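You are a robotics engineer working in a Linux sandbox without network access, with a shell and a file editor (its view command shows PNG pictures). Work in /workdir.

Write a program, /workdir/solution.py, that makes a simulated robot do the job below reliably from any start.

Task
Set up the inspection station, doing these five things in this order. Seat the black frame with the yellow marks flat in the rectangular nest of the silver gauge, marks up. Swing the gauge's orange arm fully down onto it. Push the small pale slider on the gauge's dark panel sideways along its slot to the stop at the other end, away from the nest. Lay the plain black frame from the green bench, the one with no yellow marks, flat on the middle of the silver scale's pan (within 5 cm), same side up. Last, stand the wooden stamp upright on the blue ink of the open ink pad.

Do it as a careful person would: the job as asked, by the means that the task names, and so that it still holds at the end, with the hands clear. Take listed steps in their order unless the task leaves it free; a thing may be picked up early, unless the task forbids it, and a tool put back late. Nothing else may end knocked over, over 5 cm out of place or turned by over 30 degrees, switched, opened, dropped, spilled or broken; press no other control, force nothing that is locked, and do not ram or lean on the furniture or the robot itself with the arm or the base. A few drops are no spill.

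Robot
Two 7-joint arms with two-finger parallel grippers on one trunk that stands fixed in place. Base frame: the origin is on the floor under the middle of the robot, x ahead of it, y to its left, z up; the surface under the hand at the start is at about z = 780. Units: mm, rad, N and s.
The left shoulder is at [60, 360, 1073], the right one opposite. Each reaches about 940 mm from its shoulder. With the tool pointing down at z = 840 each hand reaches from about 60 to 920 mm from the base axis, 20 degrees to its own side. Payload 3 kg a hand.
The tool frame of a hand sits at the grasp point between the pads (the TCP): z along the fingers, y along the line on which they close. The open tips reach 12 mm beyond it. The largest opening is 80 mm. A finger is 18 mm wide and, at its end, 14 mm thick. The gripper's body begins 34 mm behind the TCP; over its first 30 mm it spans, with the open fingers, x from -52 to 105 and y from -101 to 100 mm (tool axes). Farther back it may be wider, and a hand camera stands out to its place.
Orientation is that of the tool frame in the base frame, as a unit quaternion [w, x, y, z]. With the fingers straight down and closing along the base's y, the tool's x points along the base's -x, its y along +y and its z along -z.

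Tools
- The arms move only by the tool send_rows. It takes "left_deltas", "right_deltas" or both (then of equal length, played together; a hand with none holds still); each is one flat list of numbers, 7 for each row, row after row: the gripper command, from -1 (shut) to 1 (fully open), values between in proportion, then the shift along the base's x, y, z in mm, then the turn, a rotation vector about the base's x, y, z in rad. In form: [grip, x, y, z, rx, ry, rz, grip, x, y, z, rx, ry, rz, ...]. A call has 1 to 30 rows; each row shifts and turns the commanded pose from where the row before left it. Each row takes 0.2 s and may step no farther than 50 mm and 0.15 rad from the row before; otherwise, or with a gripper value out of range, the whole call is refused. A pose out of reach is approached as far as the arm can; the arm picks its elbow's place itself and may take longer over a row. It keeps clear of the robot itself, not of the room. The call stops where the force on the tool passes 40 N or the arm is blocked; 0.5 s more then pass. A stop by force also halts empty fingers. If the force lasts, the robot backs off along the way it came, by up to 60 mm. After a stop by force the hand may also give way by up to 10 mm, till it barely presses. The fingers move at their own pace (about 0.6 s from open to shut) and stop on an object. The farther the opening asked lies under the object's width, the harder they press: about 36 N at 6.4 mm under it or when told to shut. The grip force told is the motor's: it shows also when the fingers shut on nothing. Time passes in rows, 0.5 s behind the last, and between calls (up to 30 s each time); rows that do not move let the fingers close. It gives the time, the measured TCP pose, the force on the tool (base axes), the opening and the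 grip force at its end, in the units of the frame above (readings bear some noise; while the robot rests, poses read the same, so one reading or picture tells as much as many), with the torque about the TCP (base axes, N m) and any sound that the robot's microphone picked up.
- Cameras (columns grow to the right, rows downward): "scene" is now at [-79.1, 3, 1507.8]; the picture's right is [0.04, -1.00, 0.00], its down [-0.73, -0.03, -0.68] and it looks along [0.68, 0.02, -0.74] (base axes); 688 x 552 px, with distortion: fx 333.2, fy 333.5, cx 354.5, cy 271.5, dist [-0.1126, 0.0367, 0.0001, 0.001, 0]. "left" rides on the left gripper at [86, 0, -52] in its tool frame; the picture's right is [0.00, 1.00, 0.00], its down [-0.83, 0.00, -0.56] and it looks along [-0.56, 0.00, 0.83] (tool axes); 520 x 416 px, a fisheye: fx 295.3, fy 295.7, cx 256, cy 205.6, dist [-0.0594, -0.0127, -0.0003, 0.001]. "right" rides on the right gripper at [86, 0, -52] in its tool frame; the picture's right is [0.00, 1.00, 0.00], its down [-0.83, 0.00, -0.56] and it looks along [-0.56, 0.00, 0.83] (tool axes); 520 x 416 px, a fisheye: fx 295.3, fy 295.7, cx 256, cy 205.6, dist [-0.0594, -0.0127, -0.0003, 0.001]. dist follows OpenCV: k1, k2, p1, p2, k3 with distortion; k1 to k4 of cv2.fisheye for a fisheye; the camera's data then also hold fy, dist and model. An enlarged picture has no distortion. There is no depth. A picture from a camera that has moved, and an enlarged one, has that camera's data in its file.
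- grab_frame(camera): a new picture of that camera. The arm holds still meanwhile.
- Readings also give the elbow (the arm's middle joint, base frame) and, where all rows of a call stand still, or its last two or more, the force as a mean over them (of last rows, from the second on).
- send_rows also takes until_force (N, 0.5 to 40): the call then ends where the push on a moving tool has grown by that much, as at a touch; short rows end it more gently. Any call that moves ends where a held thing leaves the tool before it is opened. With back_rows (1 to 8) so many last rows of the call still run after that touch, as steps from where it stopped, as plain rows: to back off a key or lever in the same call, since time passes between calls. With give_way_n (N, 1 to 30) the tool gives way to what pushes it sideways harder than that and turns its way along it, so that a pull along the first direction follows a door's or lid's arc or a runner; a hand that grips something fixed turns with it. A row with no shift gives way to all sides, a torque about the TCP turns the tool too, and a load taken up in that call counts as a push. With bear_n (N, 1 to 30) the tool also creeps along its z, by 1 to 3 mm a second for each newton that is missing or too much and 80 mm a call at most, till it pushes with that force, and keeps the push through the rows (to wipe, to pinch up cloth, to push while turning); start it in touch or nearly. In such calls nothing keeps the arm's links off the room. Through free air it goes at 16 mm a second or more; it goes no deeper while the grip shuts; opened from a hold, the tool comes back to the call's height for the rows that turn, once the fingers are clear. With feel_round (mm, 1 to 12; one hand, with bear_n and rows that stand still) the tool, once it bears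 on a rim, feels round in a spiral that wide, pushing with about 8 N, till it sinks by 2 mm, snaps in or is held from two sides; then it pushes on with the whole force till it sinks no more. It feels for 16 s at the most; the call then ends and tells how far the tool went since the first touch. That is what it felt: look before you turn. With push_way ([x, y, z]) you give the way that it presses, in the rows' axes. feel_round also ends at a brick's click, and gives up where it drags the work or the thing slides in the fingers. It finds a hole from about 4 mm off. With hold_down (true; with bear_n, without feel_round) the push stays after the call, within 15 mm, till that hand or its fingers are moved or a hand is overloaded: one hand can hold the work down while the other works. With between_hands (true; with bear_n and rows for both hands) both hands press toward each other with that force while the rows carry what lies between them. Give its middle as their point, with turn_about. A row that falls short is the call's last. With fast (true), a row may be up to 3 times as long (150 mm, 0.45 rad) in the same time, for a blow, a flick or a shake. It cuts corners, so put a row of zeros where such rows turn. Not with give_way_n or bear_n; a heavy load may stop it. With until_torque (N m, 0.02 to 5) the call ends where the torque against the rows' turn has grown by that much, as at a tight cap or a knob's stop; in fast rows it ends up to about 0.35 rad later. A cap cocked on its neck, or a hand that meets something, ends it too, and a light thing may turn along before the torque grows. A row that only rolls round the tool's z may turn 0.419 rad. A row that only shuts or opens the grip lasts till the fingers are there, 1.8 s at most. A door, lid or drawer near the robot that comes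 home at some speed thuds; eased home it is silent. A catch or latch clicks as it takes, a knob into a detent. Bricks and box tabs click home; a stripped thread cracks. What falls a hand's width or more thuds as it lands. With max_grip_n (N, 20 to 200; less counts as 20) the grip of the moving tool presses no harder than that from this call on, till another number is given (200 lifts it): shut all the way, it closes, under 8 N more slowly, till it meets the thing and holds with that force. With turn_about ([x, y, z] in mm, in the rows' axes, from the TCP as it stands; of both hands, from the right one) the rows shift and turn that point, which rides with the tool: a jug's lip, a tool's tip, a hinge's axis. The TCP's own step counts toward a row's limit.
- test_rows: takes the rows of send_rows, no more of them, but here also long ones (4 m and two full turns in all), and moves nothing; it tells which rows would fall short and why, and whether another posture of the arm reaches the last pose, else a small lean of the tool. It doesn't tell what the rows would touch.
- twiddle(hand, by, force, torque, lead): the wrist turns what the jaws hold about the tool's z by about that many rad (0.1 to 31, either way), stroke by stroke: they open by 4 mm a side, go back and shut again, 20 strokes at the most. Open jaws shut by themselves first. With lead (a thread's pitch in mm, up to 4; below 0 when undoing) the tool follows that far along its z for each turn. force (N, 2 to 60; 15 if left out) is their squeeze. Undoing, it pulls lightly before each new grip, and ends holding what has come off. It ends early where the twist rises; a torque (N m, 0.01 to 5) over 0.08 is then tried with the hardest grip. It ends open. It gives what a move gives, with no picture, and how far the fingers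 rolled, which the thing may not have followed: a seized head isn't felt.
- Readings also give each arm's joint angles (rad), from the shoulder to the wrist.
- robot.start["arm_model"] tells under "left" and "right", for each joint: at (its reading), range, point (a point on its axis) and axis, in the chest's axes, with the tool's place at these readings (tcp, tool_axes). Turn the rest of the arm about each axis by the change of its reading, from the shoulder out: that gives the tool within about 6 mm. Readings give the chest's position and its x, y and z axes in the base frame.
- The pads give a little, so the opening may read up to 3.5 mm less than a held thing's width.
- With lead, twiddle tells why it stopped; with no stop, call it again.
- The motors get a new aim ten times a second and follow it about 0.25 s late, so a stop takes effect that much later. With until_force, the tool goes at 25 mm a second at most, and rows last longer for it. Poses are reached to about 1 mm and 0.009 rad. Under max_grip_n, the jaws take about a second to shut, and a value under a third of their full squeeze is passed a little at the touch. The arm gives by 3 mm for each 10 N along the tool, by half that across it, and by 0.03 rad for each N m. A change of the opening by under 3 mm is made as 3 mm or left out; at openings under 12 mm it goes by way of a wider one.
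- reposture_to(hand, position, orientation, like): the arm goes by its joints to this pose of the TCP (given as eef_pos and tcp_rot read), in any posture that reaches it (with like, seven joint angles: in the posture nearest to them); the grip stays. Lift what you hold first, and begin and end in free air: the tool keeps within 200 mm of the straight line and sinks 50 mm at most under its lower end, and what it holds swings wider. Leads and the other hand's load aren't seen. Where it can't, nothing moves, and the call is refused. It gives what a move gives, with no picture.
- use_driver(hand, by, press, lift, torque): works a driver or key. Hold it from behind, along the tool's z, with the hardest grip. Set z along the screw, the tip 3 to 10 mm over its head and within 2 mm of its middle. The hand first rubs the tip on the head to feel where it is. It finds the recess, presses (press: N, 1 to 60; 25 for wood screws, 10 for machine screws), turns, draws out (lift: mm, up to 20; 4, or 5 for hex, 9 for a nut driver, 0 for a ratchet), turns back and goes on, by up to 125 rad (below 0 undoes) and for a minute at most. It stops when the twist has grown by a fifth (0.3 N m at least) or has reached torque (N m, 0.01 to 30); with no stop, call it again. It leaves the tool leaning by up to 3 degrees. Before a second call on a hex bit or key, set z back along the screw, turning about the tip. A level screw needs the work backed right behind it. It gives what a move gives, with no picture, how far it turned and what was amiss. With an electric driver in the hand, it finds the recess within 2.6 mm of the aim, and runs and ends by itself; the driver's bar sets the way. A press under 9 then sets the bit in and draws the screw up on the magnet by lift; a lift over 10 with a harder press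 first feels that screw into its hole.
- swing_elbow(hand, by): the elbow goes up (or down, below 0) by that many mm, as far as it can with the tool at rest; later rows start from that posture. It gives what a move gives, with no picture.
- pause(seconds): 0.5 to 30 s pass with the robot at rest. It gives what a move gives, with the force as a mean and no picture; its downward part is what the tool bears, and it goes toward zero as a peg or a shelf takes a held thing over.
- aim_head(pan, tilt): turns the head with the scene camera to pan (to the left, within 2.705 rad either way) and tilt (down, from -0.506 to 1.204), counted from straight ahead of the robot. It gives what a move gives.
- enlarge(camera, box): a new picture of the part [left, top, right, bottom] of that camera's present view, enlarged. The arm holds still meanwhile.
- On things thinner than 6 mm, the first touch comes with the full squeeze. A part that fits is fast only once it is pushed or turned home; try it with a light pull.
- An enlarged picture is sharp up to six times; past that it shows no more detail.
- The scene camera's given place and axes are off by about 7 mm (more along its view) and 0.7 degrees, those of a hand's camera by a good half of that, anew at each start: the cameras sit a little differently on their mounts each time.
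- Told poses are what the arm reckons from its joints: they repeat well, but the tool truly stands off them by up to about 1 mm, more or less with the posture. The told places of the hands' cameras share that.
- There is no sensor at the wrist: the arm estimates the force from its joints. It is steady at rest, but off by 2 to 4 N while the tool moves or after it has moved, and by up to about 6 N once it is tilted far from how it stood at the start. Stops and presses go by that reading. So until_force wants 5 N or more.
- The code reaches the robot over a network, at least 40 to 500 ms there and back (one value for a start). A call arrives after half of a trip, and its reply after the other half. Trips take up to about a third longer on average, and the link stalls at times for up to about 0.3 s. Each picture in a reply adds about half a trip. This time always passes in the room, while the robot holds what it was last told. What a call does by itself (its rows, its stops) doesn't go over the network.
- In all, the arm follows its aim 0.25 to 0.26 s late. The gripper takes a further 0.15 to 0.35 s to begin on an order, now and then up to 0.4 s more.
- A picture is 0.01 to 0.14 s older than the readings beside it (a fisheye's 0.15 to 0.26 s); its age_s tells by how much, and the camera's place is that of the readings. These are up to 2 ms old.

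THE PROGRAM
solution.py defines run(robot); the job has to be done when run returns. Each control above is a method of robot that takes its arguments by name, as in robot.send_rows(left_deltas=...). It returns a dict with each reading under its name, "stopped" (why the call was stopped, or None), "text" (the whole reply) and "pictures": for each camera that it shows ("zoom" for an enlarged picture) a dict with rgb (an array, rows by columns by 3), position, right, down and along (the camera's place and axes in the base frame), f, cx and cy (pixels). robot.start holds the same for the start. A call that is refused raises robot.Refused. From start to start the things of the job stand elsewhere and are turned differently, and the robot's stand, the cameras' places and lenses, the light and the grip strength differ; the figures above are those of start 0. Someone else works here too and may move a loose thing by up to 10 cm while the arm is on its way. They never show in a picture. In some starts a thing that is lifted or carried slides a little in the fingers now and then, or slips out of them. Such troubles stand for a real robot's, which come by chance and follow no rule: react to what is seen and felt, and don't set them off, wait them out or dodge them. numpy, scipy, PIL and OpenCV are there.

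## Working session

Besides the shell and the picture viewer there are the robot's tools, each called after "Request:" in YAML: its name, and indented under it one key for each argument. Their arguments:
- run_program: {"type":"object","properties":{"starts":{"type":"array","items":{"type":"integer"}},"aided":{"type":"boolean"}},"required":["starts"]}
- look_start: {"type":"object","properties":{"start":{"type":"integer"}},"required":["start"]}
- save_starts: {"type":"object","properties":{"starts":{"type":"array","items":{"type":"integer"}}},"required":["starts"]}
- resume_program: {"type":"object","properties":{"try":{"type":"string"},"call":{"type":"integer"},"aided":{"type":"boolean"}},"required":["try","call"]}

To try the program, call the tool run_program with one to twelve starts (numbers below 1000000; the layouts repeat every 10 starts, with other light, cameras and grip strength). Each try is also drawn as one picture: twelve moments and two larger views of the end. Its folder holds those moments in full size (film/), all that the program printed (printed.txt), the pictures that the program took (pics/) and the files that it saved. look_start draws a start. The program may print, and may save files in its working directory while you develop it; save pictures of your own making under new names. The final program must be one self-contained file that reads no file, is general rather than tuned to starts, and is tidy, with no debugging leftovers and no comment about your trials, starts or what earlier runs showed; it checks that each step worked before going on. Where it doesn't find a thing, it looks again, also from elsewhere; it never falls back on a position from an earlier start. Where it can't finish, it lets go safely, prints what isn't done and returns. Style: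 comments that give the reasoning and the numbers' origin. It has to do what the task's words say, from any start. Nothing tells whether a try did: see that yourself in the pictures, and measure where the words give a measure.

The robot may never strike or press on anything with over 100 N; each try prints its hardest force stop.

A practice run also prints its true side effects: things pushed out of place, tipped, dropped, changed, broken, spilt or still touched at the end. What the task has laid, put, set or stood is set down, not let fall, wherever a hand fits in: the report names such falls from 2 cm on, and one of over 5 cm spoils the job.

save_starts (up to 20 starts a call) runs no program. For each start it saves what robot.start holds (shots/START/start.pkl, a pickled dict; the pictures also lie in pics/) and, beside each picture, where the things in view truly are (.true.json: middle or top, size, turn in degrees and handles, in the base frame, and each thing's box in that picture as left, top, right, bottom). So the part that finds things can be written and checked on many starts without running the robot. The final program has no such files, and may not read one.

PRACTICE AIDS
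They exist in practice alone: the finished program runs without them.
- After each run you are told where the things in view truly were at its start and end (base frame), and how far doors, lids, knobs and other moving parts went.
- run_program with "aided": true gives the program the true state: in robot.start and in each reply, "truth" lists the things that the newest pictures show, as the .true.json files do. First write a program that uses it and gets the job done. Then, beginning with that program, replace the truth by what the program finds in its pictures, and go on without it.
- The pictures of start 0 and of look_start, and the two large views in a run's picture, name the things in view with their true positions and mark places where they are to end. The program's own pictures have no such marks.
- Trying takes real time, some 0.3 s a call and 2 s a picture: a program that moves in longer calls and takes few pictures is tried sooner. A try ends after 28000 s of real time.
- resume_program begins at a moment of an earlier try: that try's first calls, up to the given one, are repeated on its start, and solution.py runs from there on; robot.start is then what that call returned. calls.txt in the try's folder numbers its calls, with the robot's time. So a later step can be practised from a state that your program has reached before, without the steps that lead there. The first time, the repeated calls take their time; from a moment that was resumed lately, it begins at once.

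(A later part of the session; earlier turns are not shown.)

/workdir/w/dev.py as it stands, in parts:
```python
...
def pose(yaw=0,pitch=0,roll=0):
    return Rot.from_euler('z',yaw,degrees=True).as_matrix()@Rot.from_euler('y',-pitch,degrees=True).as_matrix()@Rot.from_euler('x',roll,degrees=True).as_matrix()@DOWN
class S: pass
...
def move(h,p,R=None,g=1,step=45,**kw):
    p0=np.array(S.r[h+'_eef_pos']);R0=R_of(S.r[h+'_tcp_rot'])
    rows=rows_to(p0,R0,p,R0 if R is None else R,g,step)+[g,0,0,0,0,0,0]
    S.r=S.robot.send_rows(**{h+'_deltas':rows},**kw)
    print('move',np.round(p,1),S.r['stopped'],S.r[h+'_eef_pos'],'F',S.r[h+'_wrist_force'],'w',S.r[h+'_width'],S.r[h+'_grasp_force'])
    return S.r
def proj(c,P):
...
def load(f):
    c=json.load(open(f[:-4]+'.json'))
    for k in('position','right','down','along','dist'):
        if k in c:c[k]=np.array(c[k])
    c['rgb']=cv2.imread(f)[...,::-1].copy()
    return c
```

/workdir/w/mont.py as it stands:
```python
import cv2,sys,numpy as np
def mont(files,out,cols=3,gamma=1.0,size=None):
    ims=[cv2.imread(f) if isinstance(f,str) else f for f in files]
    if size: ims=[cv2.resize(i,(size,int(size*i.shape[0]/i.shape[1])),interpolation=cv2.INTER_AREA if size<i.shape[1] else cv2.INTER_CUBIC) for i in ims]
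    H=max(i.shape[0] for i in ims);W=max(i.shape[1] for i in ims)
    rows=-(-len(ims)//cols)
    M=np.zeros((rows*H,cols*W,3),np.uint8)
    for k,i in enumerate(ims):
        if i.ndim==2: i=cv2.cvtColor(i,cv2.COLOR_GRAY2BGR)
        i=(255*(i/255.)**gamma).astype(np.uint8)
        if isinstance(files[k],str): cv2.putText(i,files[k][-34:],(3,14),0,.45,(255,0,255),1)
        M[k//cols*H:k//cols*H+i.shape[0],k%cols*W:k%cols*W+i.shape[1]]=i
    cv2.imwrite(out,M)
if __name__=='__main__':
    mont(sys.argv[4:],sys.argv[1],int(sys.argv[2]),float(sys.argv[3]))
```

View /workdir/w/a.png

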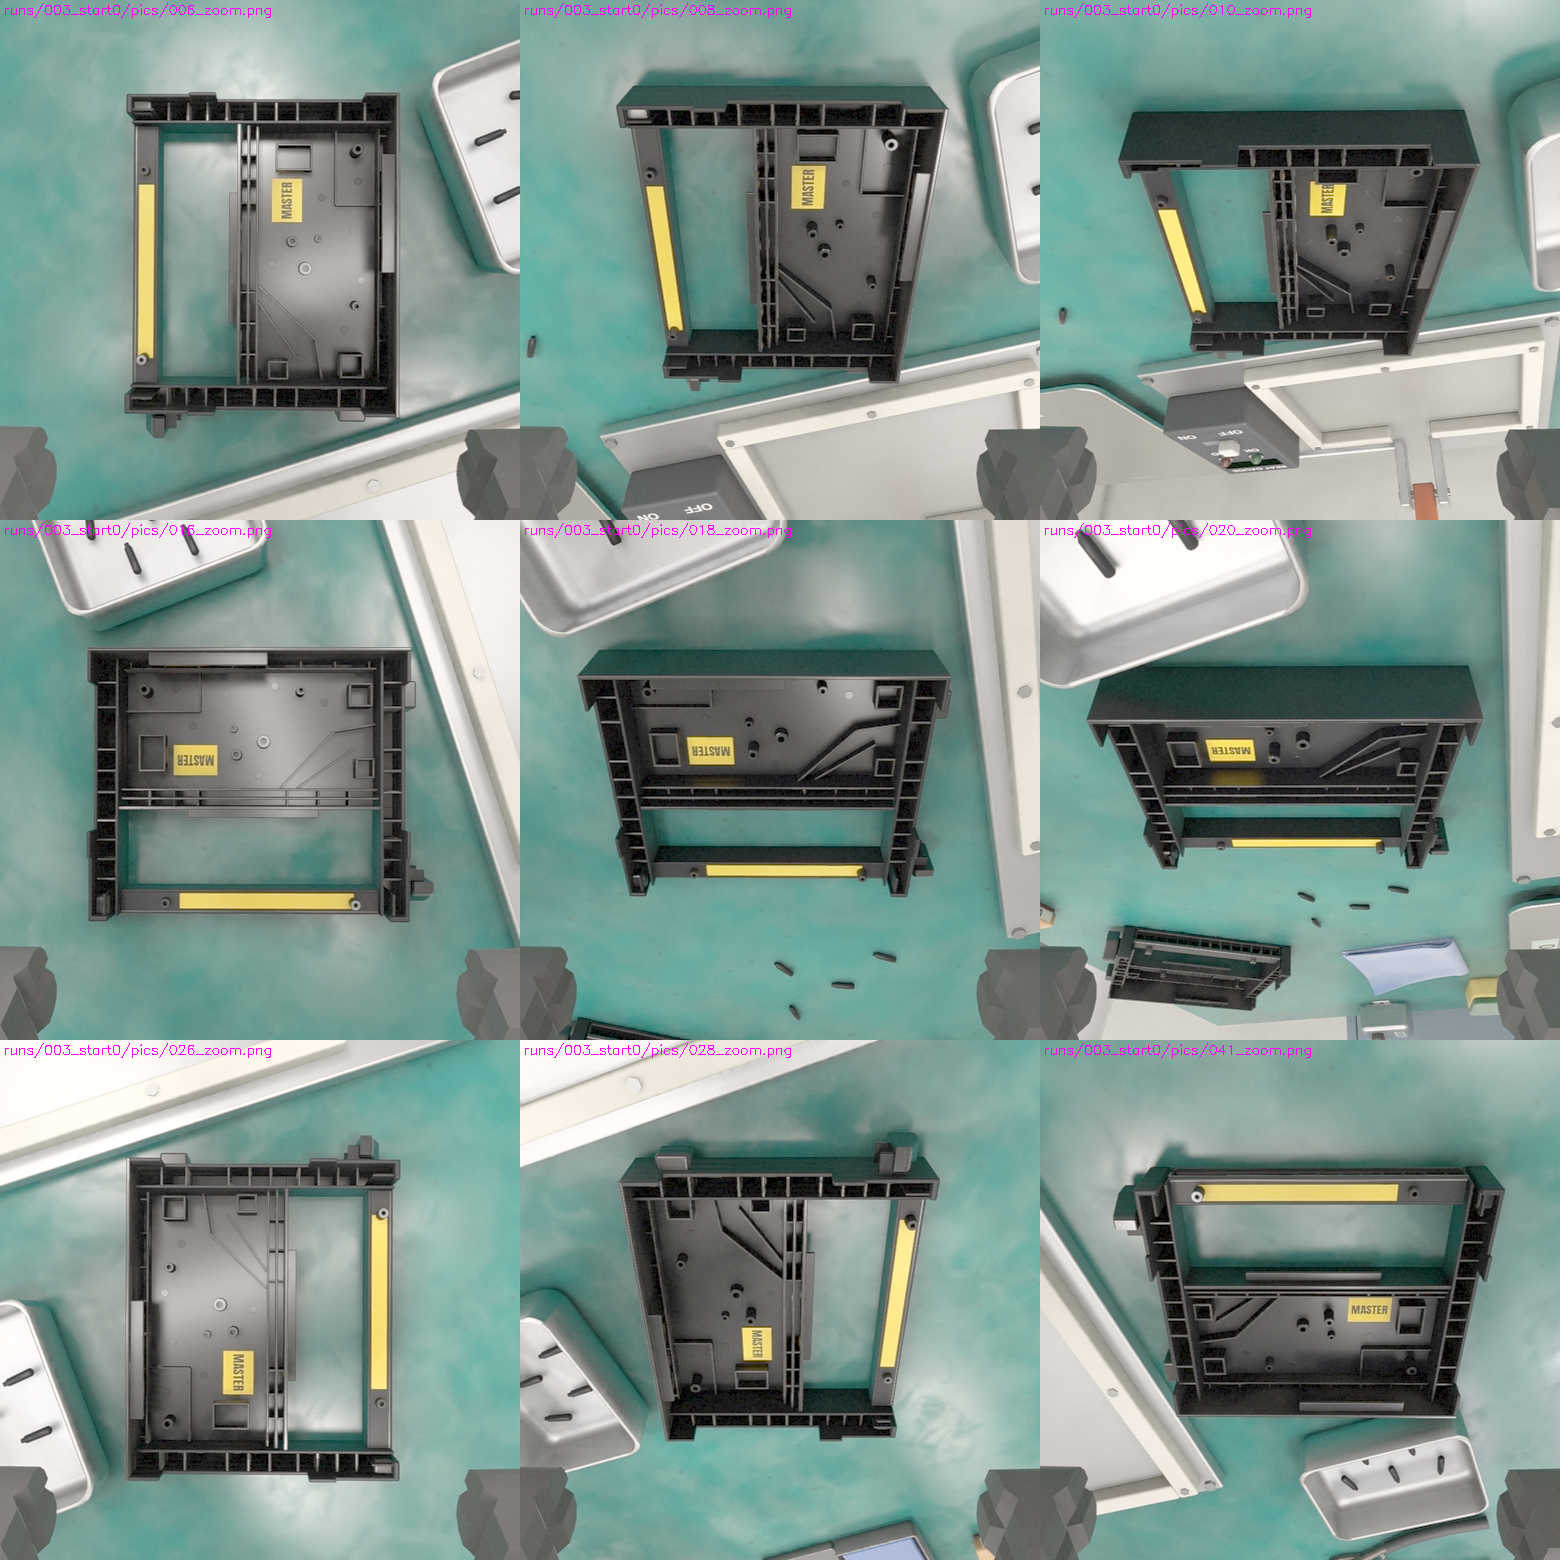

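```bash
cd /workdir; cat > w/ba.py <<'EOF'
from dev import *
import glob
from scipy.optimize import least_squares
def corrected(c,p):
    c=dict(c);A=np.stack([c['right'],c['down'],c['along']],1)
    c['position']=c['position']+A@p[:3];B=A@Rot.from_rotvec(p[3:]/1000).as_matrix()
    c['right'],c['down'],c['along']=B.T;return c
def rays(c,uv):
    uv=np.array(uv,float).reshape(-1,2)
    d=((uv[:,:1]-c['cx'])/c['f'])*c['right']+((uv[:,1:]-c['cy'])/c['f'])*c['down']+c['along']
    return d/np.linalg.norm(d,axis=1,keepdims=True)
def tri(obs):
    A=np.zeros((3,3));b=np.zeros(3)
    for c,uv in obs:
        d=rays(c,uv)[0];M=np.eye(3)-np.outer(d,d);A+=M;b+=M@c['position']
    X=np.linalg.solve(A,b)
    return X,max(np.hypot(*(np.array(proj(c,X))-uv)) for c,uv in obs)
def ortho(c,org,ex,ey,us,vs):
    U,V=np.meshgrid(us,vs);P=np.array(org)+U[...,None]*np.array(ex)+V[...,None]*np.array(ey)
    u,v=proj(c,P);return cv2.remap(c['rgb'],u.astype('f'),v.astype('f'),cv2.INTER_CUBIC)
def calib(cs):
    sift=cv2.SIFT_create(contrastThreshold=.02,enable_precise_upscale=True);F=[]
    for c in cs:
        g=(255*(cv2.cvtColor(c['rgb'],cv2.COLOR_RGB2GRAY)/255.)**.6).astype('uint8');g[420:]=0
        k,d=sift.detectAndCompute(g,None);F.append((np.array([p.pt for p in k]),d))
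    prs=[]
    for i in range(len(cs)):
        for j in range(i):
            if np.linalg.norm(cs[i]['position']-cs[j]['position'])>330: continue
            m=[a for a,b in cv2.BFMatcher().knnMatch(F[i][1],F[j][1],k=2) if a.distance<.7*b.distance]
            if len(m)>5: prs.append((i,j,F[i][0][[a.queryIdx for a in m]],F[j][0][[a.trainIdx for a in m]]))
    def res(p):
        C=[corrected(c,p) for c in cs];o=[]
        for i,j,a,b in prs:
            n=np.cross(rays(C[i],a),rays(C[j],b));n/=np.linalg.norm(n,axis=1,keepdims=True)
            o.append(n@(C[i]['position']-C[j]['position']))
        return np.concatenate(o)
    p=least_squares(res,np.zeros(6),loss='cauchy',f_scale=2).x
    p=least_squares(res,p,loss='cauchy',f_scale=.4).x
    print(p,len(res(p)),np.median(abs(res(p))),np.median(abs(res(p*0))))
    return p
if __name__=='__main__':
    fs=sorted(glob.glob('/workdir/runs/003_start0/pics/*_zoom.png'))[:33]
    p=calib([load(f) for f in fs]);np.save('/workdir/w/cal003.npy',p)
EOF
cd w; python3 ba.py; cat > meas.py <<'EOF'
from ba import *
from mont import mont
p=np.load('/workdir/w/cal003.npy')
def C(n): return corrected(load(f'/workdir/runs/003_start0/pics/{n:03d}_zoom.png'),p)
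def grid(im,us,vs,step=10,g=.5):
    im=(255*(im[...,::-1]/255.)**g).astype('uint8').copy();ov=im.copy()
    for k in range(int(np.ceil(min(us)/step)*step),int(max(us)),step):
        x=int(round((k-us[0])/(us[1]-us[0])));cv2.line(ov,(x,0),(x,9999),(0,0,255),1)
        if k%(2*step)==0:cv2.putText(im,str(k),(x+2,10),0,.35,(255,0,255));cv2.putText(ov,str(k),(x+2,10),0,.35,(255,0,255))
    for k in range(int(np.ceil(min(vs)/step)*step),int(max(vs)),step):
        y=int(round((k-vs[0])/(vs[1]-vs[0])));cv2.line(ov,(0,y),(9999,y),(0,0,255),1)
        if k%(step)==0:cv2.putText(im,str(k),(0,y-2),0,.35,(255,0,255));cv2.putText(ov,str(k),(0,y-2),0,.35,(255,0,255))
    return cv2.addWeighted(im,.75,ov,.25,0)
a=np.radians(162);ex=np.array([np.cos(a),np.sin(a),0]);ey=np.array([-np.sin(a),np.cos(a),0]);ez=np.array([0,0,1.]);O=np.array([565,70,780.])
if __name__=='__main__':
    us=np.arange(-105,105,.25);vs=np.arange(85,-85,-.25)
    A=[grid(ortho(C(16),O+36*ez,ex,ey,us,vs),us,vs),grid(ortho(C(16),O+20*ez,ex,ey,us,vs),us,vs)]
    vz=np.arange(45,-10,-.25)
    B=[grid(ortho(C(10),O+95*ex,ey,ez,us,vz),us,vz),grid(ortho(C(28),O-82*ex,ey,ez,us,vz),us,vz),grid(ortho(C(20),O-75*ey,ex,ez,us,vz),us,vz),grid(ortho(C(41),O+75*ey,ex,ez,us,vz),us,vz)]
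    cv2.imwrite('a.png',np.vstack([np.hstack(A),np.hstack(B[:2]),np.hstack(B[2:])]))
EOF
python3 meas.py
```

```text
[-0.5523251   1.46587762 -0.76617824 11.09194829 -3.20707855 -0.29162086] 8213 19.271730309519715 19.334852144764653
```

View /workdir/w/a.png

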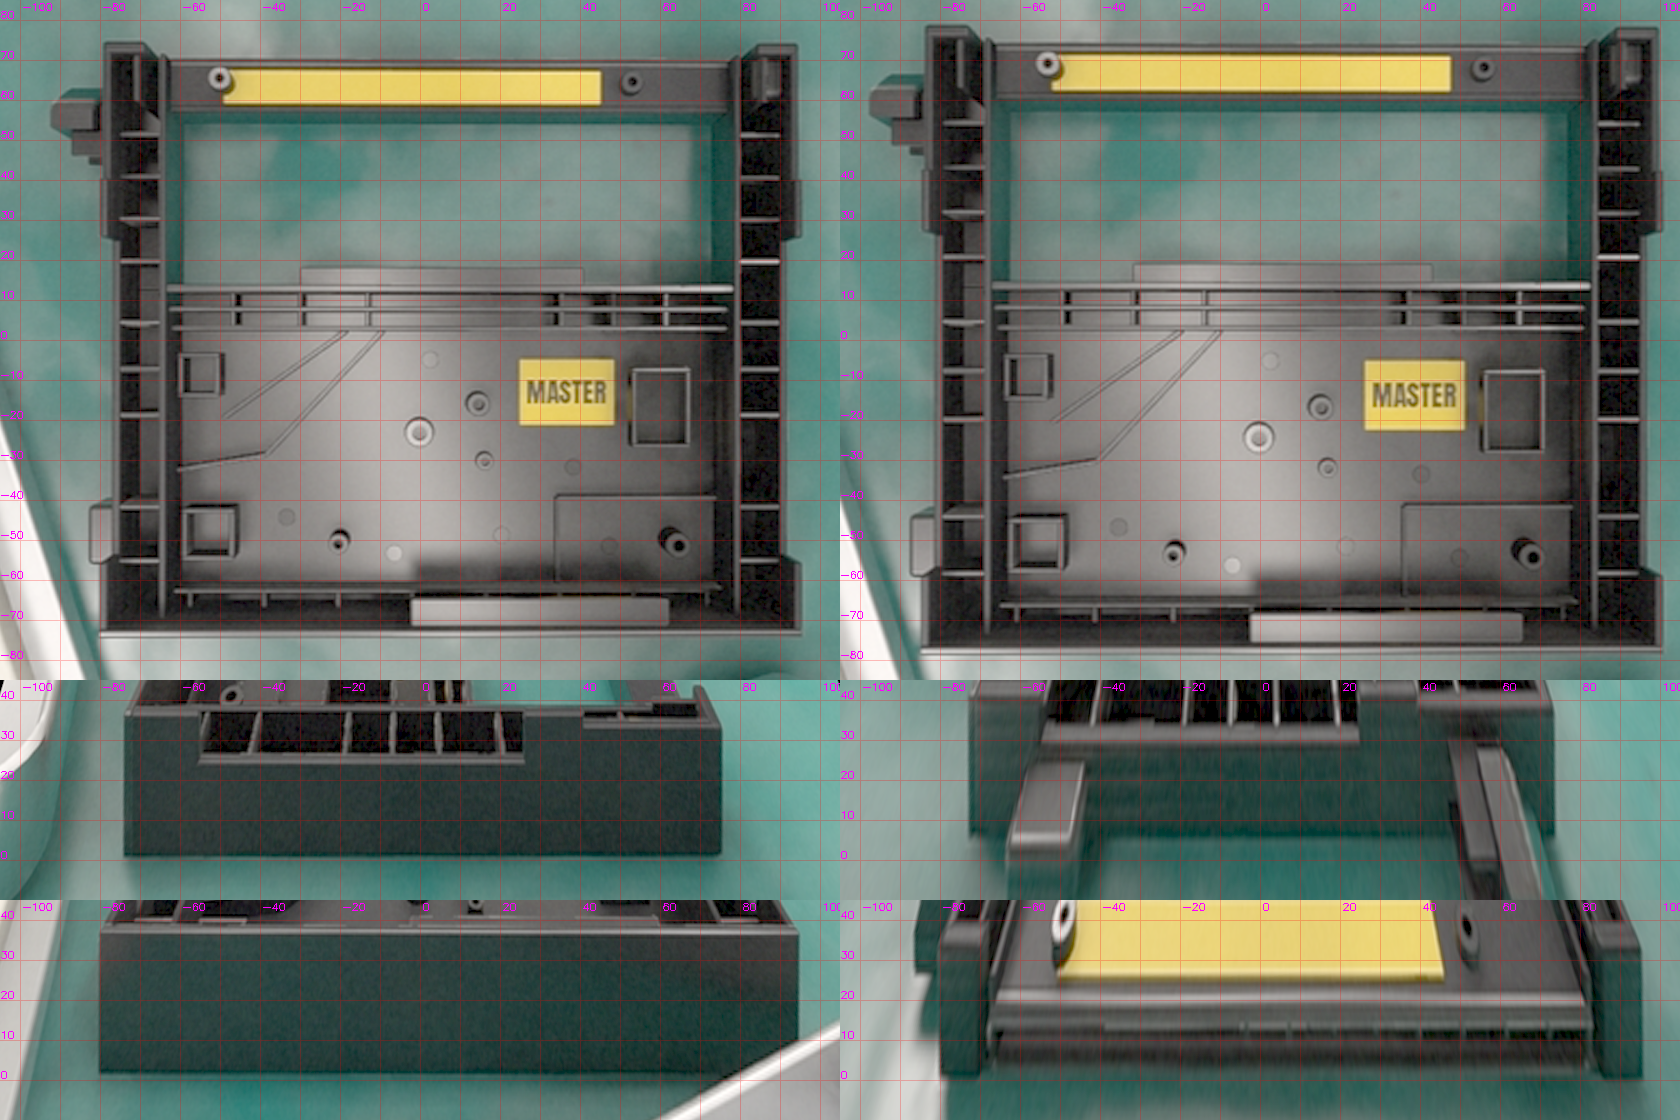

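```bash
cd /workdir/w; python3 - <<'EOF'
import re
s=open('ba.py').read()
s=s.replace("    p=least_squares(res,np.zeros(6),loss='cauchy',f_scale=2).x\n","""    keep=[]
    for i,j,a,b in prs:
        ra,rb=rays(cs[i],a),rays(cs[j],b)
        Pa=cs[i]['position']+ra*((795-cs[i]['position'][2])/ra[:,2:]);Pb=cs[j]['position']+rb*((795-cs[j]['position'][2])/rb[:,2:])
        n=np.cross(ra,rb);sn=np.linalg.norm(n,axis=1)
        ok=(np.linalg.norm(Pa-Pb,axis=1)<40)&(abs(n@(cs[i]['position']-cs[j]['position']))/sn<9)&(sn>.1)
        if ok.sum()>3: keep.append((i,j,a[ok],b[ok]))
    prs=keep
    p=least_squares(res,np.zeros(6),loss='cauchy',f_scale=2).x
""")
open('ba.py','w').write(s)
EOF
python3 ba.py; cat > m2.py <<'EOF'
from meas import *
def T(*o,loc=True):
    X,e=tri([(C(n),np.array(uv,float)) for n,uv in o]); d=X-O
    print(np.round([d@ex,d@ey,d@ez] if loc else X,1),round(e,1))
if __name__=='__main__':
    ims=[f'/workdir/runs/003_start0/pics/{n:03d}_zoom.png' for n in (46,48,53,61,64,71)]
    mont(ims,'a.png',3)
EOF
python3 m2.py
```

```text
[ 1.0804095   0.99056976 -0.396725    9.86963776 -8.45169443 -0.25011085] 2325 0.3943751092076331 1.4854563953094688
```

View /workdir/w/a.png

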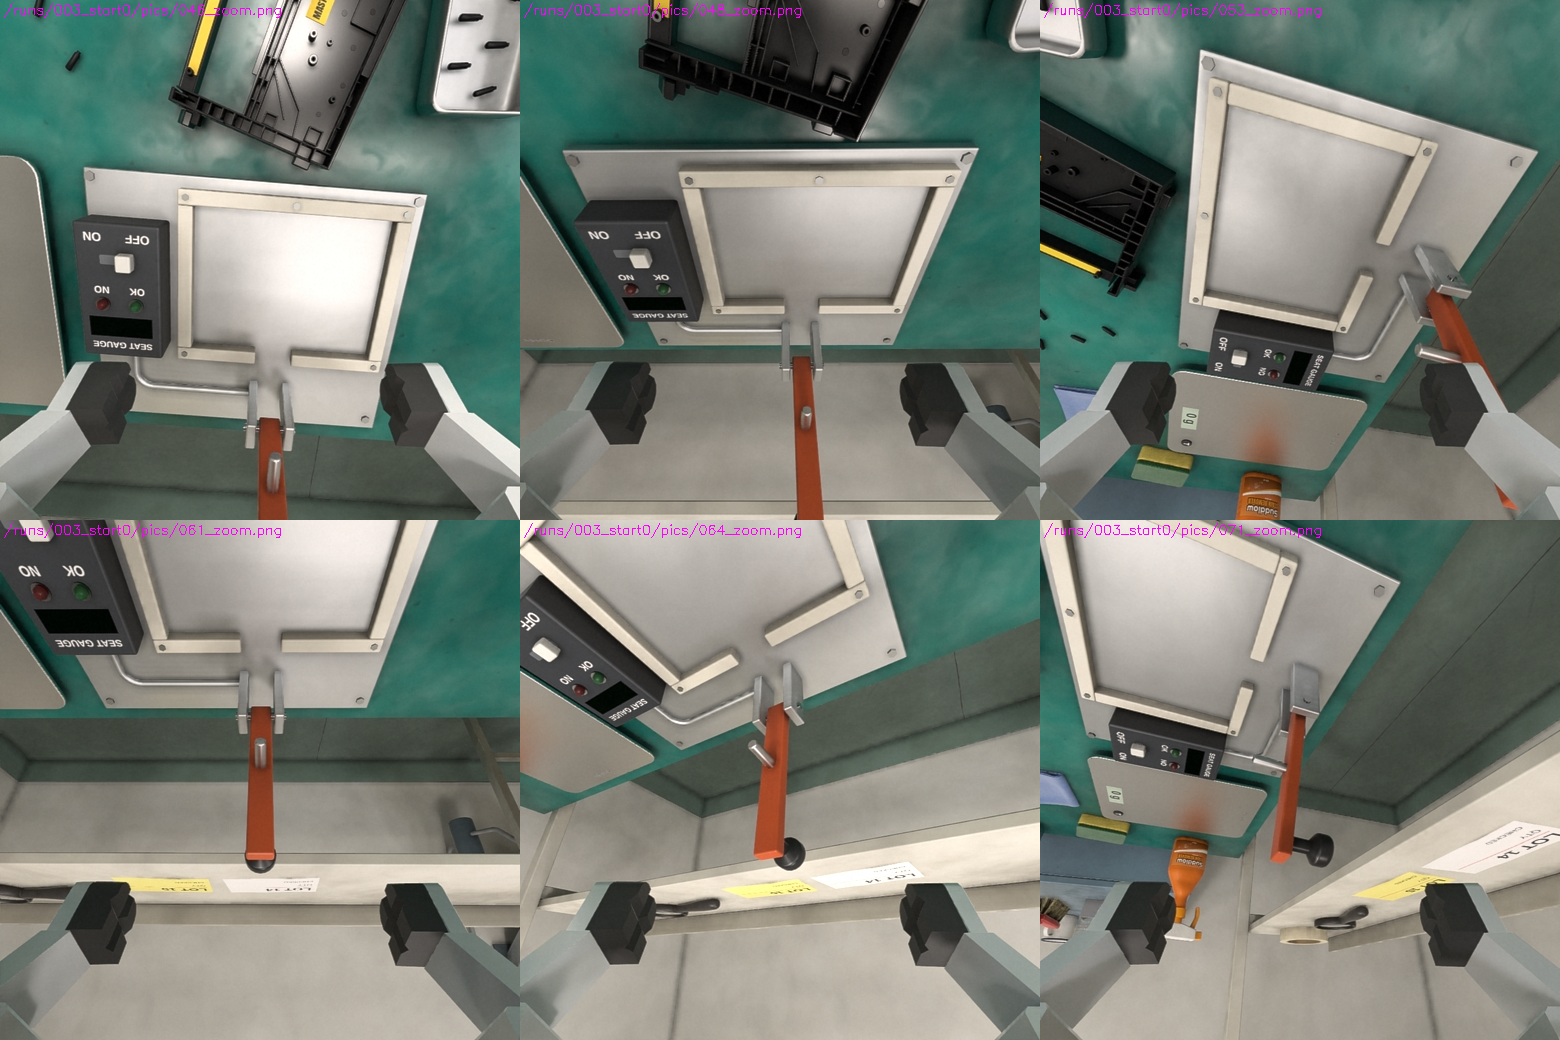

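```bash
cd /workdir/w; cat > m3.py <<'EOF'
from m2 import *
def W(name,*o): print(name,end=' ');T(*o,loc=False)
W('plate near right',(46,(85,168)),(48,(44,150)))
W('plate near left',(46,(426,196)),(48,(458,149)),(53,(161,50)))
W('plate far left',(46,(374,428)),(48,(377,344)),(53,(497,151)),(64,(386,136)),(71,(360,62)))
W('arm tip',(61,(246,338)),(64,(235,337)),(71,(231,337)))
W('arm tip l',(61,(275,338)),(64,(258,338)),(71,(237,343)))
W('knob',(61,(261,338)),(64,(270,333)),(71,(279,330)))
W('pin',(61,(261,222)),(64,(233,225)),(71,(215,239)),(53,(379,350)))
W('slider',(46,(123,264)),(48,(120,259)),(53,(198,358)),(64,(24,130)),(71,(97,231)))
W('label corner',(61,(320,358)),(64,(396,343)))
W('label corner2',(61,(222,358)),(64,(294,364)),(71,(437,340)))
W('fence screw nl',(46,(409,215)),(48,(429,180)),(53,(178,91)))
W('fence screw fl',(46,(374,367)),(48,(377,311)),(53,(387,148)),(64,(339,74)),(71,(246,51)))
X=np.array([1.,0,0]);Y=np.array([0,1.,0]);Z=np.array([0,0,1.])
us=np.arange(220,-140,-.4);vs=np.arange(960,660,-.4)
cv2.imwrite('a.png',np.hstack([grid(ortho(C(46),z*Z,Y,X,us,vs),us,vs,g=1) for z in(802,)]+[grid(ortho(C(55),z*Z,Y,X,us,vs),us,vs,g=1) for z in(802,)]))
EOF
python3 m3.py; python3 meas.py; cp a.png b.png; python3 m3.py >/dev/null
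```

```text
plate near right [ 681.8 -114.7  788.6] 0.2
plate near left [681.6 218.6 791.7] 0.9
plate far left [966.4 220.8 794.3] 2.9
arm tip [ 907.3   75.3 1006.4] 3.6
arm tip l [ 905.1   96.5 1012.2] 4.3
knob [945.   86.  995.7] 1.0
pin [883.   85.3 917.1] 1.0
slider [759.6 -62.2 835.3] 1.0
label corner [1113.5  166.2  970.3] 1.3
label corner2 [1201.4   12.3  951.6] 12.1
fence screw nl [699.8 197.4 807.6] 1.1
fence screw fl [870.3 197.8 806.9] 2.7
```

View /workdir/w/a.png

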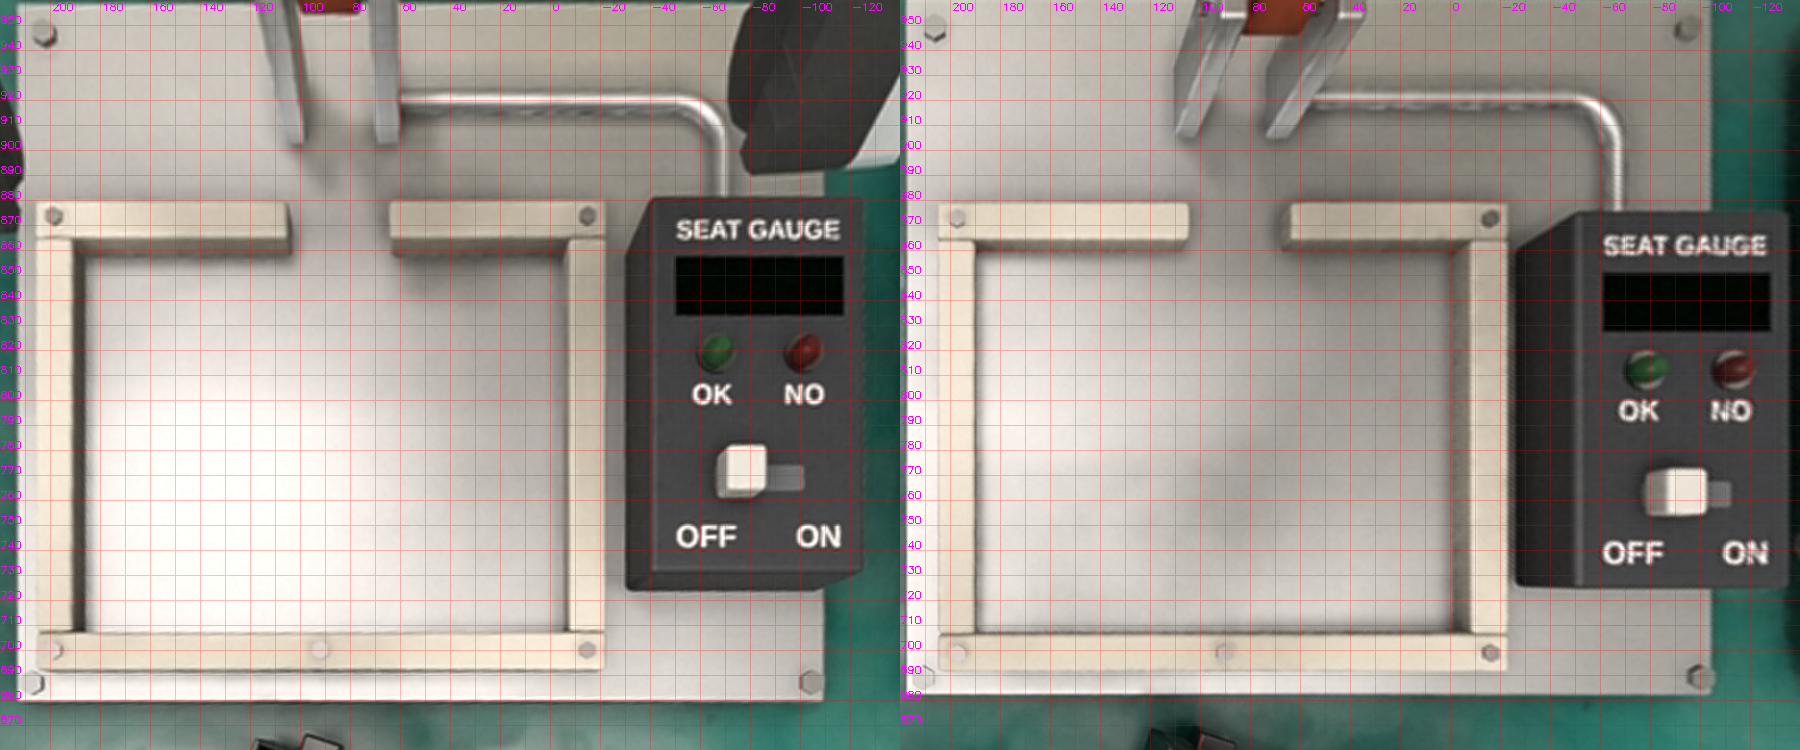

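```bash
cd /workdir; cat >> w/dev.py <<'EOF'
def truth(names=('master',),cam='scene'):
    r=S.robot.grab_frame(camera=cam)
    for t in r.get('truth',[]):
        if any(n in t['name'] for n in names): print('   T',t['name'],{k:v for k,v in t.items() if k in('centre','yaw','tilt','now','foot_top_z','handles')})
def grip(h,w,**kw):
    S.r=S.robot.send_rows(**{h+'_deltas':[w/40-1,0,0,0,0,0,0]*2},**kw)
    print('grip',S.r['stopped'],S.r[h+'_eef_pos'],'F',S.r[h+'_wrist_force'],'w',S.r[h+'_width'],S.r[h+'_grasp_force'])
def here(h): return np.array(S.r[h+'_eef_pos'])
EOF
cat > solution.py <<'EOF'
import sys; sys.path.insert(0,'/workdir/w')
from dev import *
def run(robot):
    S.r=robot.start;S.robot=robot;h='left'
    move('right',[450,-450,1200],pose(0))
    a=np.radians(162);ex=np.array([np.cos(a),np.sin(a),0]);ey=np.array([-np.sin(a),np.cos(a),0]);ez=np.array([0,0,1.]);O=np.array([565,70,780.])
    P=O-15*ex-74*ey+29*ez
    move(h,P+80*ez,pose(-18),g=-.4); truth(cam='left')
    move(h,P,g=-.4,until_force=8); truth(cam='left')
    grip(h,0); truth(cam='left')
    move(h,P+50*ez,g=-1); truth(cam='left'); print(robot.pause(seconds=1)['text'][:200])
    N=np.array([785,92,792.]);ex=np.array([0,-1.,0]);ey=np.array([1.,0,0])
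    Q=N-15*ex-74*ey+29*ez
    move(h,Q+30*ez,pose(90),g=-1,step=20); truth(cam='left');truth();truth(cam='right')
    move(h,Q-10*ez,g=-1,until_force=8); truth(cam='left')
    move(h,Q+2*ez,g=-1)
    for d in([0,20,0],[0,-20,0],[10,0,0],[-10,0,0]):
        move(h,Q+2*ez+d,g=-1,until_force=5); truth(cam='left')
        move(h,Q+2*ez,g=-1)
    move(h,Q,g=-1)
    grip(h,20)
    move(h,Q+120*ez,g=-.5); truth(cam='left')
    move(h,[700,85,1000],pose(0,40),g=0); truth(('master','gauge arm'),cam='left')
    piv=np.array([925,85,847.])
    def pt(a,r=135,o=0):
        a=np.radians(a);return piv+r*np.array([-np.cos(a),0,np.sin(a)])+o*np.array([np.sin(a),0,np.cos(a)])
    move(h,pt(85)+[-60,0,30],pose(0,60),g=0);truth(('gauge arm',),cam='left')
    move(h,pt(85),g=0,until_force=8);truth(('gauge arm',),cam='left')
    grip(h,0,max_grip_n=20)
    for a in range(75,-10,-10):
        move(h,pt(a),pose(0,max(0,a-25)),g=-1,step=8,until_force=25);truth(('gauge arm',),cam='left')
    grip(h,40)
    move(h,here(h)+[0,0,80],g=0);truth(('gauge arm','master'),cam='left')
    move(h,[760,-40,900],pose(0,15),g=-1);truth(('switch',),cam='left')
    move(h,[760,-36,845],g=-1,until_force=6);truth(('switch',),cam='left')
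    for i in range(8):
        move(h,here(h)+[0,-4,0],g=-1,until_force=25);truth(('switch',),cam='left')
        if S.r['stopped']:break
    move(h,here(h)+[0,8,0],g=-1)
    move(h,[680,20,980],pose(0,0),g=1)
    robot.enlarge(camera='left',box=[86,35,426,375])
EOF
```

```text
(no output)
```

Request:
run_program:
  starts: [0]
  aided: true

```text
start 0: the program ran to its end; ended at 106 s after 84 calls; force stops 7, the hardest at 58 N; side effects: yellow-marked master frame was let fall 2 cm into its place; picture: runs/004_start0/film.png
truly, at the start (base frame, mm): yellow-marked master frame middle [565.0, 70.0, 798.0], turned 162.0 degrees; gauge nest top [785.0, 92.0, 792.0], turned -90.0 degrees; gauge arm middle [922.0, 85.0, 935.0], turned to 85.0 degrees (shut 0.0, open 108.0); gauge switch middle [760.0, -62.0, 833.0], slid to 0.0 (shut 0.0, open 18.0); plastic frame middle [333.0, -229.0, 798.0], turned -39.0 degrees; kitchen scale pan top [838.0, -270.0, 798.0], turned -90.0 degrees; rubber stamp middle [260.0, -40.0, 819.0], turned 94.0 degrees; ink pad top [253.0, 65.0, 794.0], turned 7.0 degrees; offcut tin middle [550.0, 235.0, 797.0], turned -87.0 degrees; plastic offcut middle [515.0, 251.0, 787.0], turned -102.0 degrees; blue wiping cloth middle [565.0, -320.0, 783.0], its own corners [[501.0, -263.0, 781.0], [500.0, -269.0, 783.0], [503.0, -269.0, 784.0], [506.0, -264.0, 786.0]], 27% lying open
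truly, at the end (base frame, mm): yellow-marked master frame middle [737.0, 72.0, 825.0], turned -150.0 degrees; gauge nest top [785.0, 92.0, 792.0], turned -90.0 degrees; gauge arm middle [837.0, 85.0, 841.0], turned to -6.7 degrees (shut 0.0, open 108.0); gauge switch middle [760.0, -80.0, 833.0], slid to 18.0 (shut 0.0, open 18.0); plastic frame middle [333.0, -229.0, 798.0], turned -39.0 degrees; kitchen scale pan top [838.0, -270.0, 798.0], turned -90.0 degrees; rubber stamp middle [260.0, -40.0, 819.0], turned 94.0 degrees; ink pad top [253.0, 65.0, 794.0], turned 7.0 degrees; plastic offcut middle [589.0, -119.0, 783.0], turned -39.0 degrees; offcut tin middle [550.0, 235.0, 797.0], turned -87.0 degrees; kitchen scale middle [820.0, -270.0, 789.0], turned -90.0 degrees; count key middle [487.0, -509.0, 824.0], slid to -0.0 (shut 0.0, open 5.0); zero key middle [487.0, -534.0, 824.0], slid to -0.0 (shut 0.0, open 5.0); sprue nippers middle [563.0, 352.0, 785.0], turned 6.0 degrees; kitchen scale tare button middle [707.0, -344.0, 799.0], slid to -0.0 (shut 0.0, open 2.0); blue wiping cloth middle [565.0, -320.0, 783.0], its own corners [[501.0, -263.0, 781.0], [500.0, -269.0, 783.0], [503.0, -269.0, 784.0], [506.0, -264.0, 786.0]], 27% lying open
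truly, parts that move: gauge arm turns from 0 (shut) to 108 (open) degrees: 85 at the start, -6.7 to 85 on the way, -6.7 at the end; gauge switch slides from 0 (shut) to 18 (open) mm: 0 at the start, 0 to 18 on the way, 18 at the end; count key slides from 0 (shut) to 5 (open) mm: -0 at the start, -0 to -0 on the way, -0 at the end; zero key slides from 0 (shut) to 5 (open) mm: -0 at the start, -0 to -0 on the way, -0 at the end; black nipper handle turns from 0 (shut) to 20 (open) degrees: 20 at the start, 20 to 20 on the way, 20 at the end; kitchen scale tare button slides from 0 (shut) to 2 (open) mm: -0 at the start, -0 to -0 on the way, -0 at the end
 the tool got [799.8, 84.9, 923.0] F [-5.8, -0.6, 5.0] w 22.1 18.0
   T gauge arm {'centre': [854.0, 85.0, 899.0], 'handles': [[822.0, 85.0, 954.0]], 'now': 33.0}
grip None [799.6, 84.9, 922.9] F [-1.9, -0.1, 0.9] w 40.0 0.1
move [ 799.6   84.9 1002.9] None [801.3, 84.7, 1002.0] F [-0.7, -0.2, 1.3] w 40.0 0.0
   T yellow-marked master frame {'centre': [737.0, 72.0, 825.0], 'yaw': -150.0, 'tilt': 10, 'foot_top_z': [790.0, 860.0]}
   T gauge arm {'centre': [837.0, 85.0, 841.0], 'handles': [[777.0, 85.0, 864.0]], 'now': -6.7}
move [760 -40 900] None [760.2, -40.0, 900.2] F [-0.9, 0.7, 2.5] w 9.8 0.0
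   T gauge switch {'centre': [760.0, -62.0, 833.0], 'handles': [[760.0, -62.0, 834.0]], 'now': 0.0}
move [760 -36 845] None [759.7, -35.9, 844.8] F [-1.0, -0.8, 1.0] w 0.0 21.8
   T gauge switch {'centre': [760.0, -62.0, 833.0], 'handles': [[760.0, -62.0, 834.0]], 'now': 0.0}
move [759.7 -39.9 844.8] None [759.6, -40.3, 844.4] F [-0.3, 0.6, 1.0] w 0.0 21.9
   T gauge switch {'centre': [760.0, -62.0, 833.0], 'handles': [[760.0, -62.0, 834.0]], 'now': 0.0}
move [759.6 -44.3 844.4] None [760.1, -42.3, 844.8] F [-2.4, 3.9, 1.7] w 0.0 21.9
   T gauge switch {'centre': [760.0, -62.0, 833.0], 'handles': [[760.0, -62.0, 834.0]], 'now': 0.3}
move [760.1 -46.3 844.8] None [760.4, -44.7, 844.9] F [-4.5, 7.0, 2.7] w 0.0 22.3
   T gauge switch {'centre': [760.0, -65.0, 833.0], 'handles': [[760.0, -65.0, 834.0]], 'now': 3.0}
move [760.4 -48.7 844.9] None [760.0, -50.9, 844.9] F [-1.9, 3.2, 1.6] w 0.0 21.5
   T gauge switch {'centre': [760.0, -71.0, 833.0], 'handles': [[760.0, -71.0, 834.0]], 'now': 9.0}
move [760.  -54.9 844.9] None [759.9, -54.9, 844.8] F [-2.5, 2.9, 1.2] w 0.0 21.9
   T gauge switch {'centre': [760.0, -75.0, 833.0], 'handles': [[760.0, -75.0, 834.0]], 'now': 13.0}
move [759.9 -58.9 844.8] None [759.3, -59.9, 844.7] F [-0.9, 2.1, 2.8] w 0.0 21.9
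   T gauge switch {'centre': [760.0, -80.0, 833.0], 'handles': [[760.0, -80.0, 834.0]], 'now': 18.0}
move [759.3 -63.9 844.7] None [759.3, -60.4, 844.6] F [-4.8, 8.8, 3.4] w 0.0 21.2
   T gauge switch {'centre': [760.0, -80.0, 833.0], 'handles': [[760.0, -80.0, 834.0]], 'now': 18.0}
move [759.3 -64.4 844.6] None [759.5, -61.2, 844.7] F [-10.3, 17.5, 4.8] w 0.0 21.7
   T gauge switch {'centre': [760.0, -80.0, 833.0], 'handles': [[760.0, -80.0, 834.0]], 'now': 18.0}
move [759.5 -53.2 844.7] None [759.5, -60.0, 844.6] F [-1.5, 1.9, 1.2] w 0.0 21.7
move [680  20 980] None [680.2, 20.3, 980.7] F [-0.4, 0.1, 1.2] w 80.1 0.1
```

```bash
cd /workdir; head -75 runs/004_start0/printed.txt | cut -c1-230 | sed 's/yellow-marked master frame/M/; s/foot_top_z/z/' | head -62
```

```text
move [ 450 -450 1200] None [450.1, -450.1, 1199.6] F [-1.0, -0.9, 0.5] w 80.1 0.0
move [602.1 135.7 889. ] None [602.5, 136.4, 889.1] F [-1.0, 1.0, 2.3] w 23.8 0.0
   T M {'centre': [565.0, 70.0, 798.0], 'yaw': 162.0, 'tilt': 0, 'z': [780.0, 816.0]}
move [602.1 135.7 809. ] None [601.6, 135.5, 809.2] F [-0.7, 0.3, 1.3] w 23.8 0.1
   T M {'centre': [565.0, 70.0, 798.0], 'yaw': 162.0, 'tilt': 0, 'z': [780.0, 816.0]}
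grip None [601.7, 135.6, 809.3] F [-0.5, 0.4, 1.4] w 2.5 36.0
   T M {'centre': [565.0, 70.0, 798.0], 'yaw': 162.0, 'tilt': 0, 'z': [780.0, 816.0]}
move [602.1 135.7 859. ] None [602.2, 135.9, 858.7] F [-0.9, 0.0, 1.5] w 2.5 36.1
   T M {'centre': [565.0, 71.0, 847.0], 'yaw': 162.0, 'tilt': 0, 'z': [829.0, 865.0]}
time_s: 16.0
left_eef_pos: [602.2, 135.8, 858.5]
left_tcp_rot: [0.002, 0.157, 0.988, 0.0]
left_wrist_force: [-0.9, 0.0, 1.4]
left_mean force: [-0.91, 0.05, 1.49]
left_ft_torque: [0.12, -0.28, 0.0]
lef
move [711. 107. 851.] stopped in row 14 (left hand): the force on the tool passed its limit at 51 N (the readings are from after the stop); the commanded pose is now the measured one [691.3, 132.2, 850.8] F [-4.1, 3.1, 1.2] w 14.3
   T M {'centre': [724.0, 68.0, 837.0], 'yaw': -138.0, 'tilt': 2, 'z': [815.0, 860.0]}
   T M {'centre': [724.0, 68.0, 837.0], 'yaw': -139.0, 'tilt': 2, 'z': [815.0, 860.0]}
   T M {'centre': [724.0, 68.0, 837.0], 'yaw': -139.0, 'tilt': 2, 'z': [815.0, 859.0]}
move [711. 107. 811.] stopped in row 1 (left hand): the force on the tool changed by as much as was asked; the commanded pose now lies on the row's line, as far along as the tool got [690.4, 137.3, 846.4] F [-6.1, 5.2, 2.3] w 12.3
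   T M {'centre': [726.0, 71.0, 834.0], 'yaw': -138.0, 'tilt': 2, 'z': [812.0, 857.0]}
move [711. 107. 823.] stopped in row 2 (left hand): the force on the tool passed its limit at 49 N (the readings are from after the stop); the commanded pose is now the measured one [701.6, 134.0, 834.6] F [-5.5, 5.6, 1.7] w 14.6 
move [711. 127. 823.] stopped in row 1 (left hand): the force on the tool changed by as much as was asked; the commanded pose now lies on the row's line, as far along as the tool got [701.3, 135.0, 834.6] F [-5.5, 6.2, 1.9] w 13.7
   T M {'centre': [730.0, 65.0, 824.0], 'yaw': -144.0, 'tilt': 1, 'z': [804.0, 844.0]}
move [711. 107. 823.] stopped in row 2 (left hand): the force on the tool passed its limit at 55 N (the readings are from after the stop); the commanded pose is now the measured one [710.2, 136.2, 834.4] F [-6.2, 5.0, 2.1] w 14.3 
move [711.  87. 823.] stopped in row 1 (left hand): the force on the tool changed by as much as was asked; the commanded pose now lies on the row's line, as far along as the tool got [709.9, 137.7, 834.3] F [-4.0, 3.4, 1.5] w 13.7
   T M {'centre': [736.0, 66.0, 824.0], 'yaw': -146.0, 'tilt': 1, 'z': [804.0, 844.0]}
move [711. 107. 823.] stopped in row 2 (left hand): the force on the tool passed its limit at 47 N (the readings are from after the stop); the commanded pose is now the measured one [712.2, 138.8, 834.3] F [-4.4, 4.1, 1.6] w 13.4 
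move [721. 107. 823.] stopped in row 1 (left hand): the force on the tool changed by as much as was asked; the commanded pose now lies on the row's line, as far along as the tool got [711.9, 140.2, 834.3] F [-5.9, 4.5, 0.7] w 12.6
   T M {'centre': [738.0, 69.0, 824.0], 'yaw': -146.0, 'tilt': 1, 'z': [803.0, 845.0]}
move [711. 107. 823.] stopped in row 2 (left hand): the force on the tool passed its limit at 51 N (the readings are from after the stop); the commanded pose is now the measured one [715.3, 138.8, 834.1] F [-5.0, 4.7, 2.1] w 13.2 
move [701. 107. 823.] stopped in row 1 (left hand): the force on the tool changed by as much as was asked; the commanded pose now lies on the row's line, as far along as the tool got [715.5, 140.3, 833.8] F [-4.6, 3.3, 2.3] w 12.3
   T M {'centre': [740.0, 69.0, 824.0], 'yaw': -147.0, 'tilt': 2, 'z': [803.0, 845.0]}
move [711. 107. 823.] stopped in row 2 (left hand): the force on the tool passed its limit at 49 N (the readings are from after the stop); the commanded pose is now the measured one [715.5, 141.1, 834.0] F [-4.4, 3.1, 1.7] w 12.0 
move [711. 107. 821.] stopped in row 2 (left hand): the force on the tool passed its limit at 58 N (the readings are from after the stop); the commanded pose is now the measured one [717.2, 140.6, 833.9] F [-5.0, 7.1, 2.8] w 11.8 
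grip None [717.4, 140.6, 833.8] F [0.4, 0.3, 1.4] w 19.9 0.0
move [711. 107. 941.] None [710.6, 104.5, 941.1] F [0.4, 0.6, 1.3] w 19.9 0.2
   T M {'centre': [735.0, 69.0, 824.0], 'yaw': -149.0, 'tilt': 5, 'z': [796.0, 851.0]}
move [ 700   85 1000] None [700.4, 85.2, 1000.0] F [0.1, -0.4, 0.5] w 39.8 0.0
   T M {'centre': [736.0, 69.0, 823.0], 'yaw': -149.0, 'tilt': 8, 'z': [790.0, 857.0]}
   T gauge arm {'centre': [922.0, 85.0, 935.0], 'handles': [[946.0, 85.0, 994.0]], 'now': 85.0}
move [ 853.2   85.  1011.5] None [852.9, 84.0, 1011.1] F [-0.9, -0.2, 1.3] w 39.8 0.0
   T gauge arm {'centre': [922.0, 85.0, 935.0], 'handles': [[946.0, 85.0, 994.0]], 'now': 85.0}
move [913.2  85.  981.5] None [913.4, 85.8, 981.8] F [-0.6, -1.0, 1.5] w 39.8 0.1
   T gauge arm {'centre': [922.0, 85.0, 935.0], 'handles': [[946.0, 85.0, 994.0]], 'now': 85.0}
grip None [912.7, 84.8, 981.5] F [0.0, -3.4, 1.4] w 22.1 17.4
move [890.1  85.  977.4] None [891.4, 84.8, 977.6] F [2.2, -4.3, 2.0] w 22.1 18.0
   T gauge arm {'centre': [908.0, 85.0, 933.0], 'handles': [[922.0, 85.0, 996.0]], 'now': 75.5}
move [867.9  85.  969.4] None [867.1, 85.0, 968.2] F [1.1, -5.3, 2.3] w 22.1 17.4
   T gauge arm {'centre': [891.0, 85.0, 928.0], 'handles': [[893.0, 85.0, 992.0]], 'now': 64.2}
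move [847.6  85.  957.6] None [848.0, 84.8, 956.7] F [2.7, -6.3, 1.4] w 22.1 17.8
   T gauge arm {'centre': [878.0, 85.0, 921.0], 'handles': [[868.0, 85.0, 985.0]], 'now': 54.5}
move [829.5  85.  942.5] None [829.6, 84.8, 942.5] F [2.6, -5.8, 0.7] w 22.1 17.7
   T gauge arm {'centre': [866.0, 85.0, 912.0], 'handles': [[845.0, 85.0, 973.0]], 'now': 44.5}
move [814.4  85.  924.4] None [814.8, 84.8, 935.1] F [-5.1, -0.2, 14.4] w 22.1 17.8
   T gauge arm {'centre': [860.0, 85.0, 907.0], 'handles': [[835.0, 85.0, 965.0]], 'now': 39.5}
move [802.6  85.  904.1] stopped in row 4 (left hand): the force on the tool changed by as much as was asked; the commanded pose now lies on the row's line, as far along as the tool got [808.1, 84.8, 932.8] F [-5.1, 0.5, 4.2] w 22
   T gauge arm {'centre': [858.0, 85.0, 905.0], 'handles': [[831.0, 85.0, 963.0]], 'now': 37.9}
move [794.6  85.  881.9] stopped in row 4 (left hand): the force on the tool changed by as much as was asked; the commanded pose now lies on the row's line, as far along as the tool got [804.2, 85.0, 929.6] F [-5.1, -0.5, 2.8] w 2
   T gauge arm {'centre': [857.0, 85.0, 903.0], 'handles': [[828.0, 85.0, 960.0]], 'now': 36.0}
move [790.5  85.  858.8] stopped in row 4 (left hand): the force on the tool changed by as much as was asked; the commanded pose now lies on the row's line, as far along as the tool got [802.3, 85.0, 926.9] F [-5.4, -0.3, 4.7] w 2
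```

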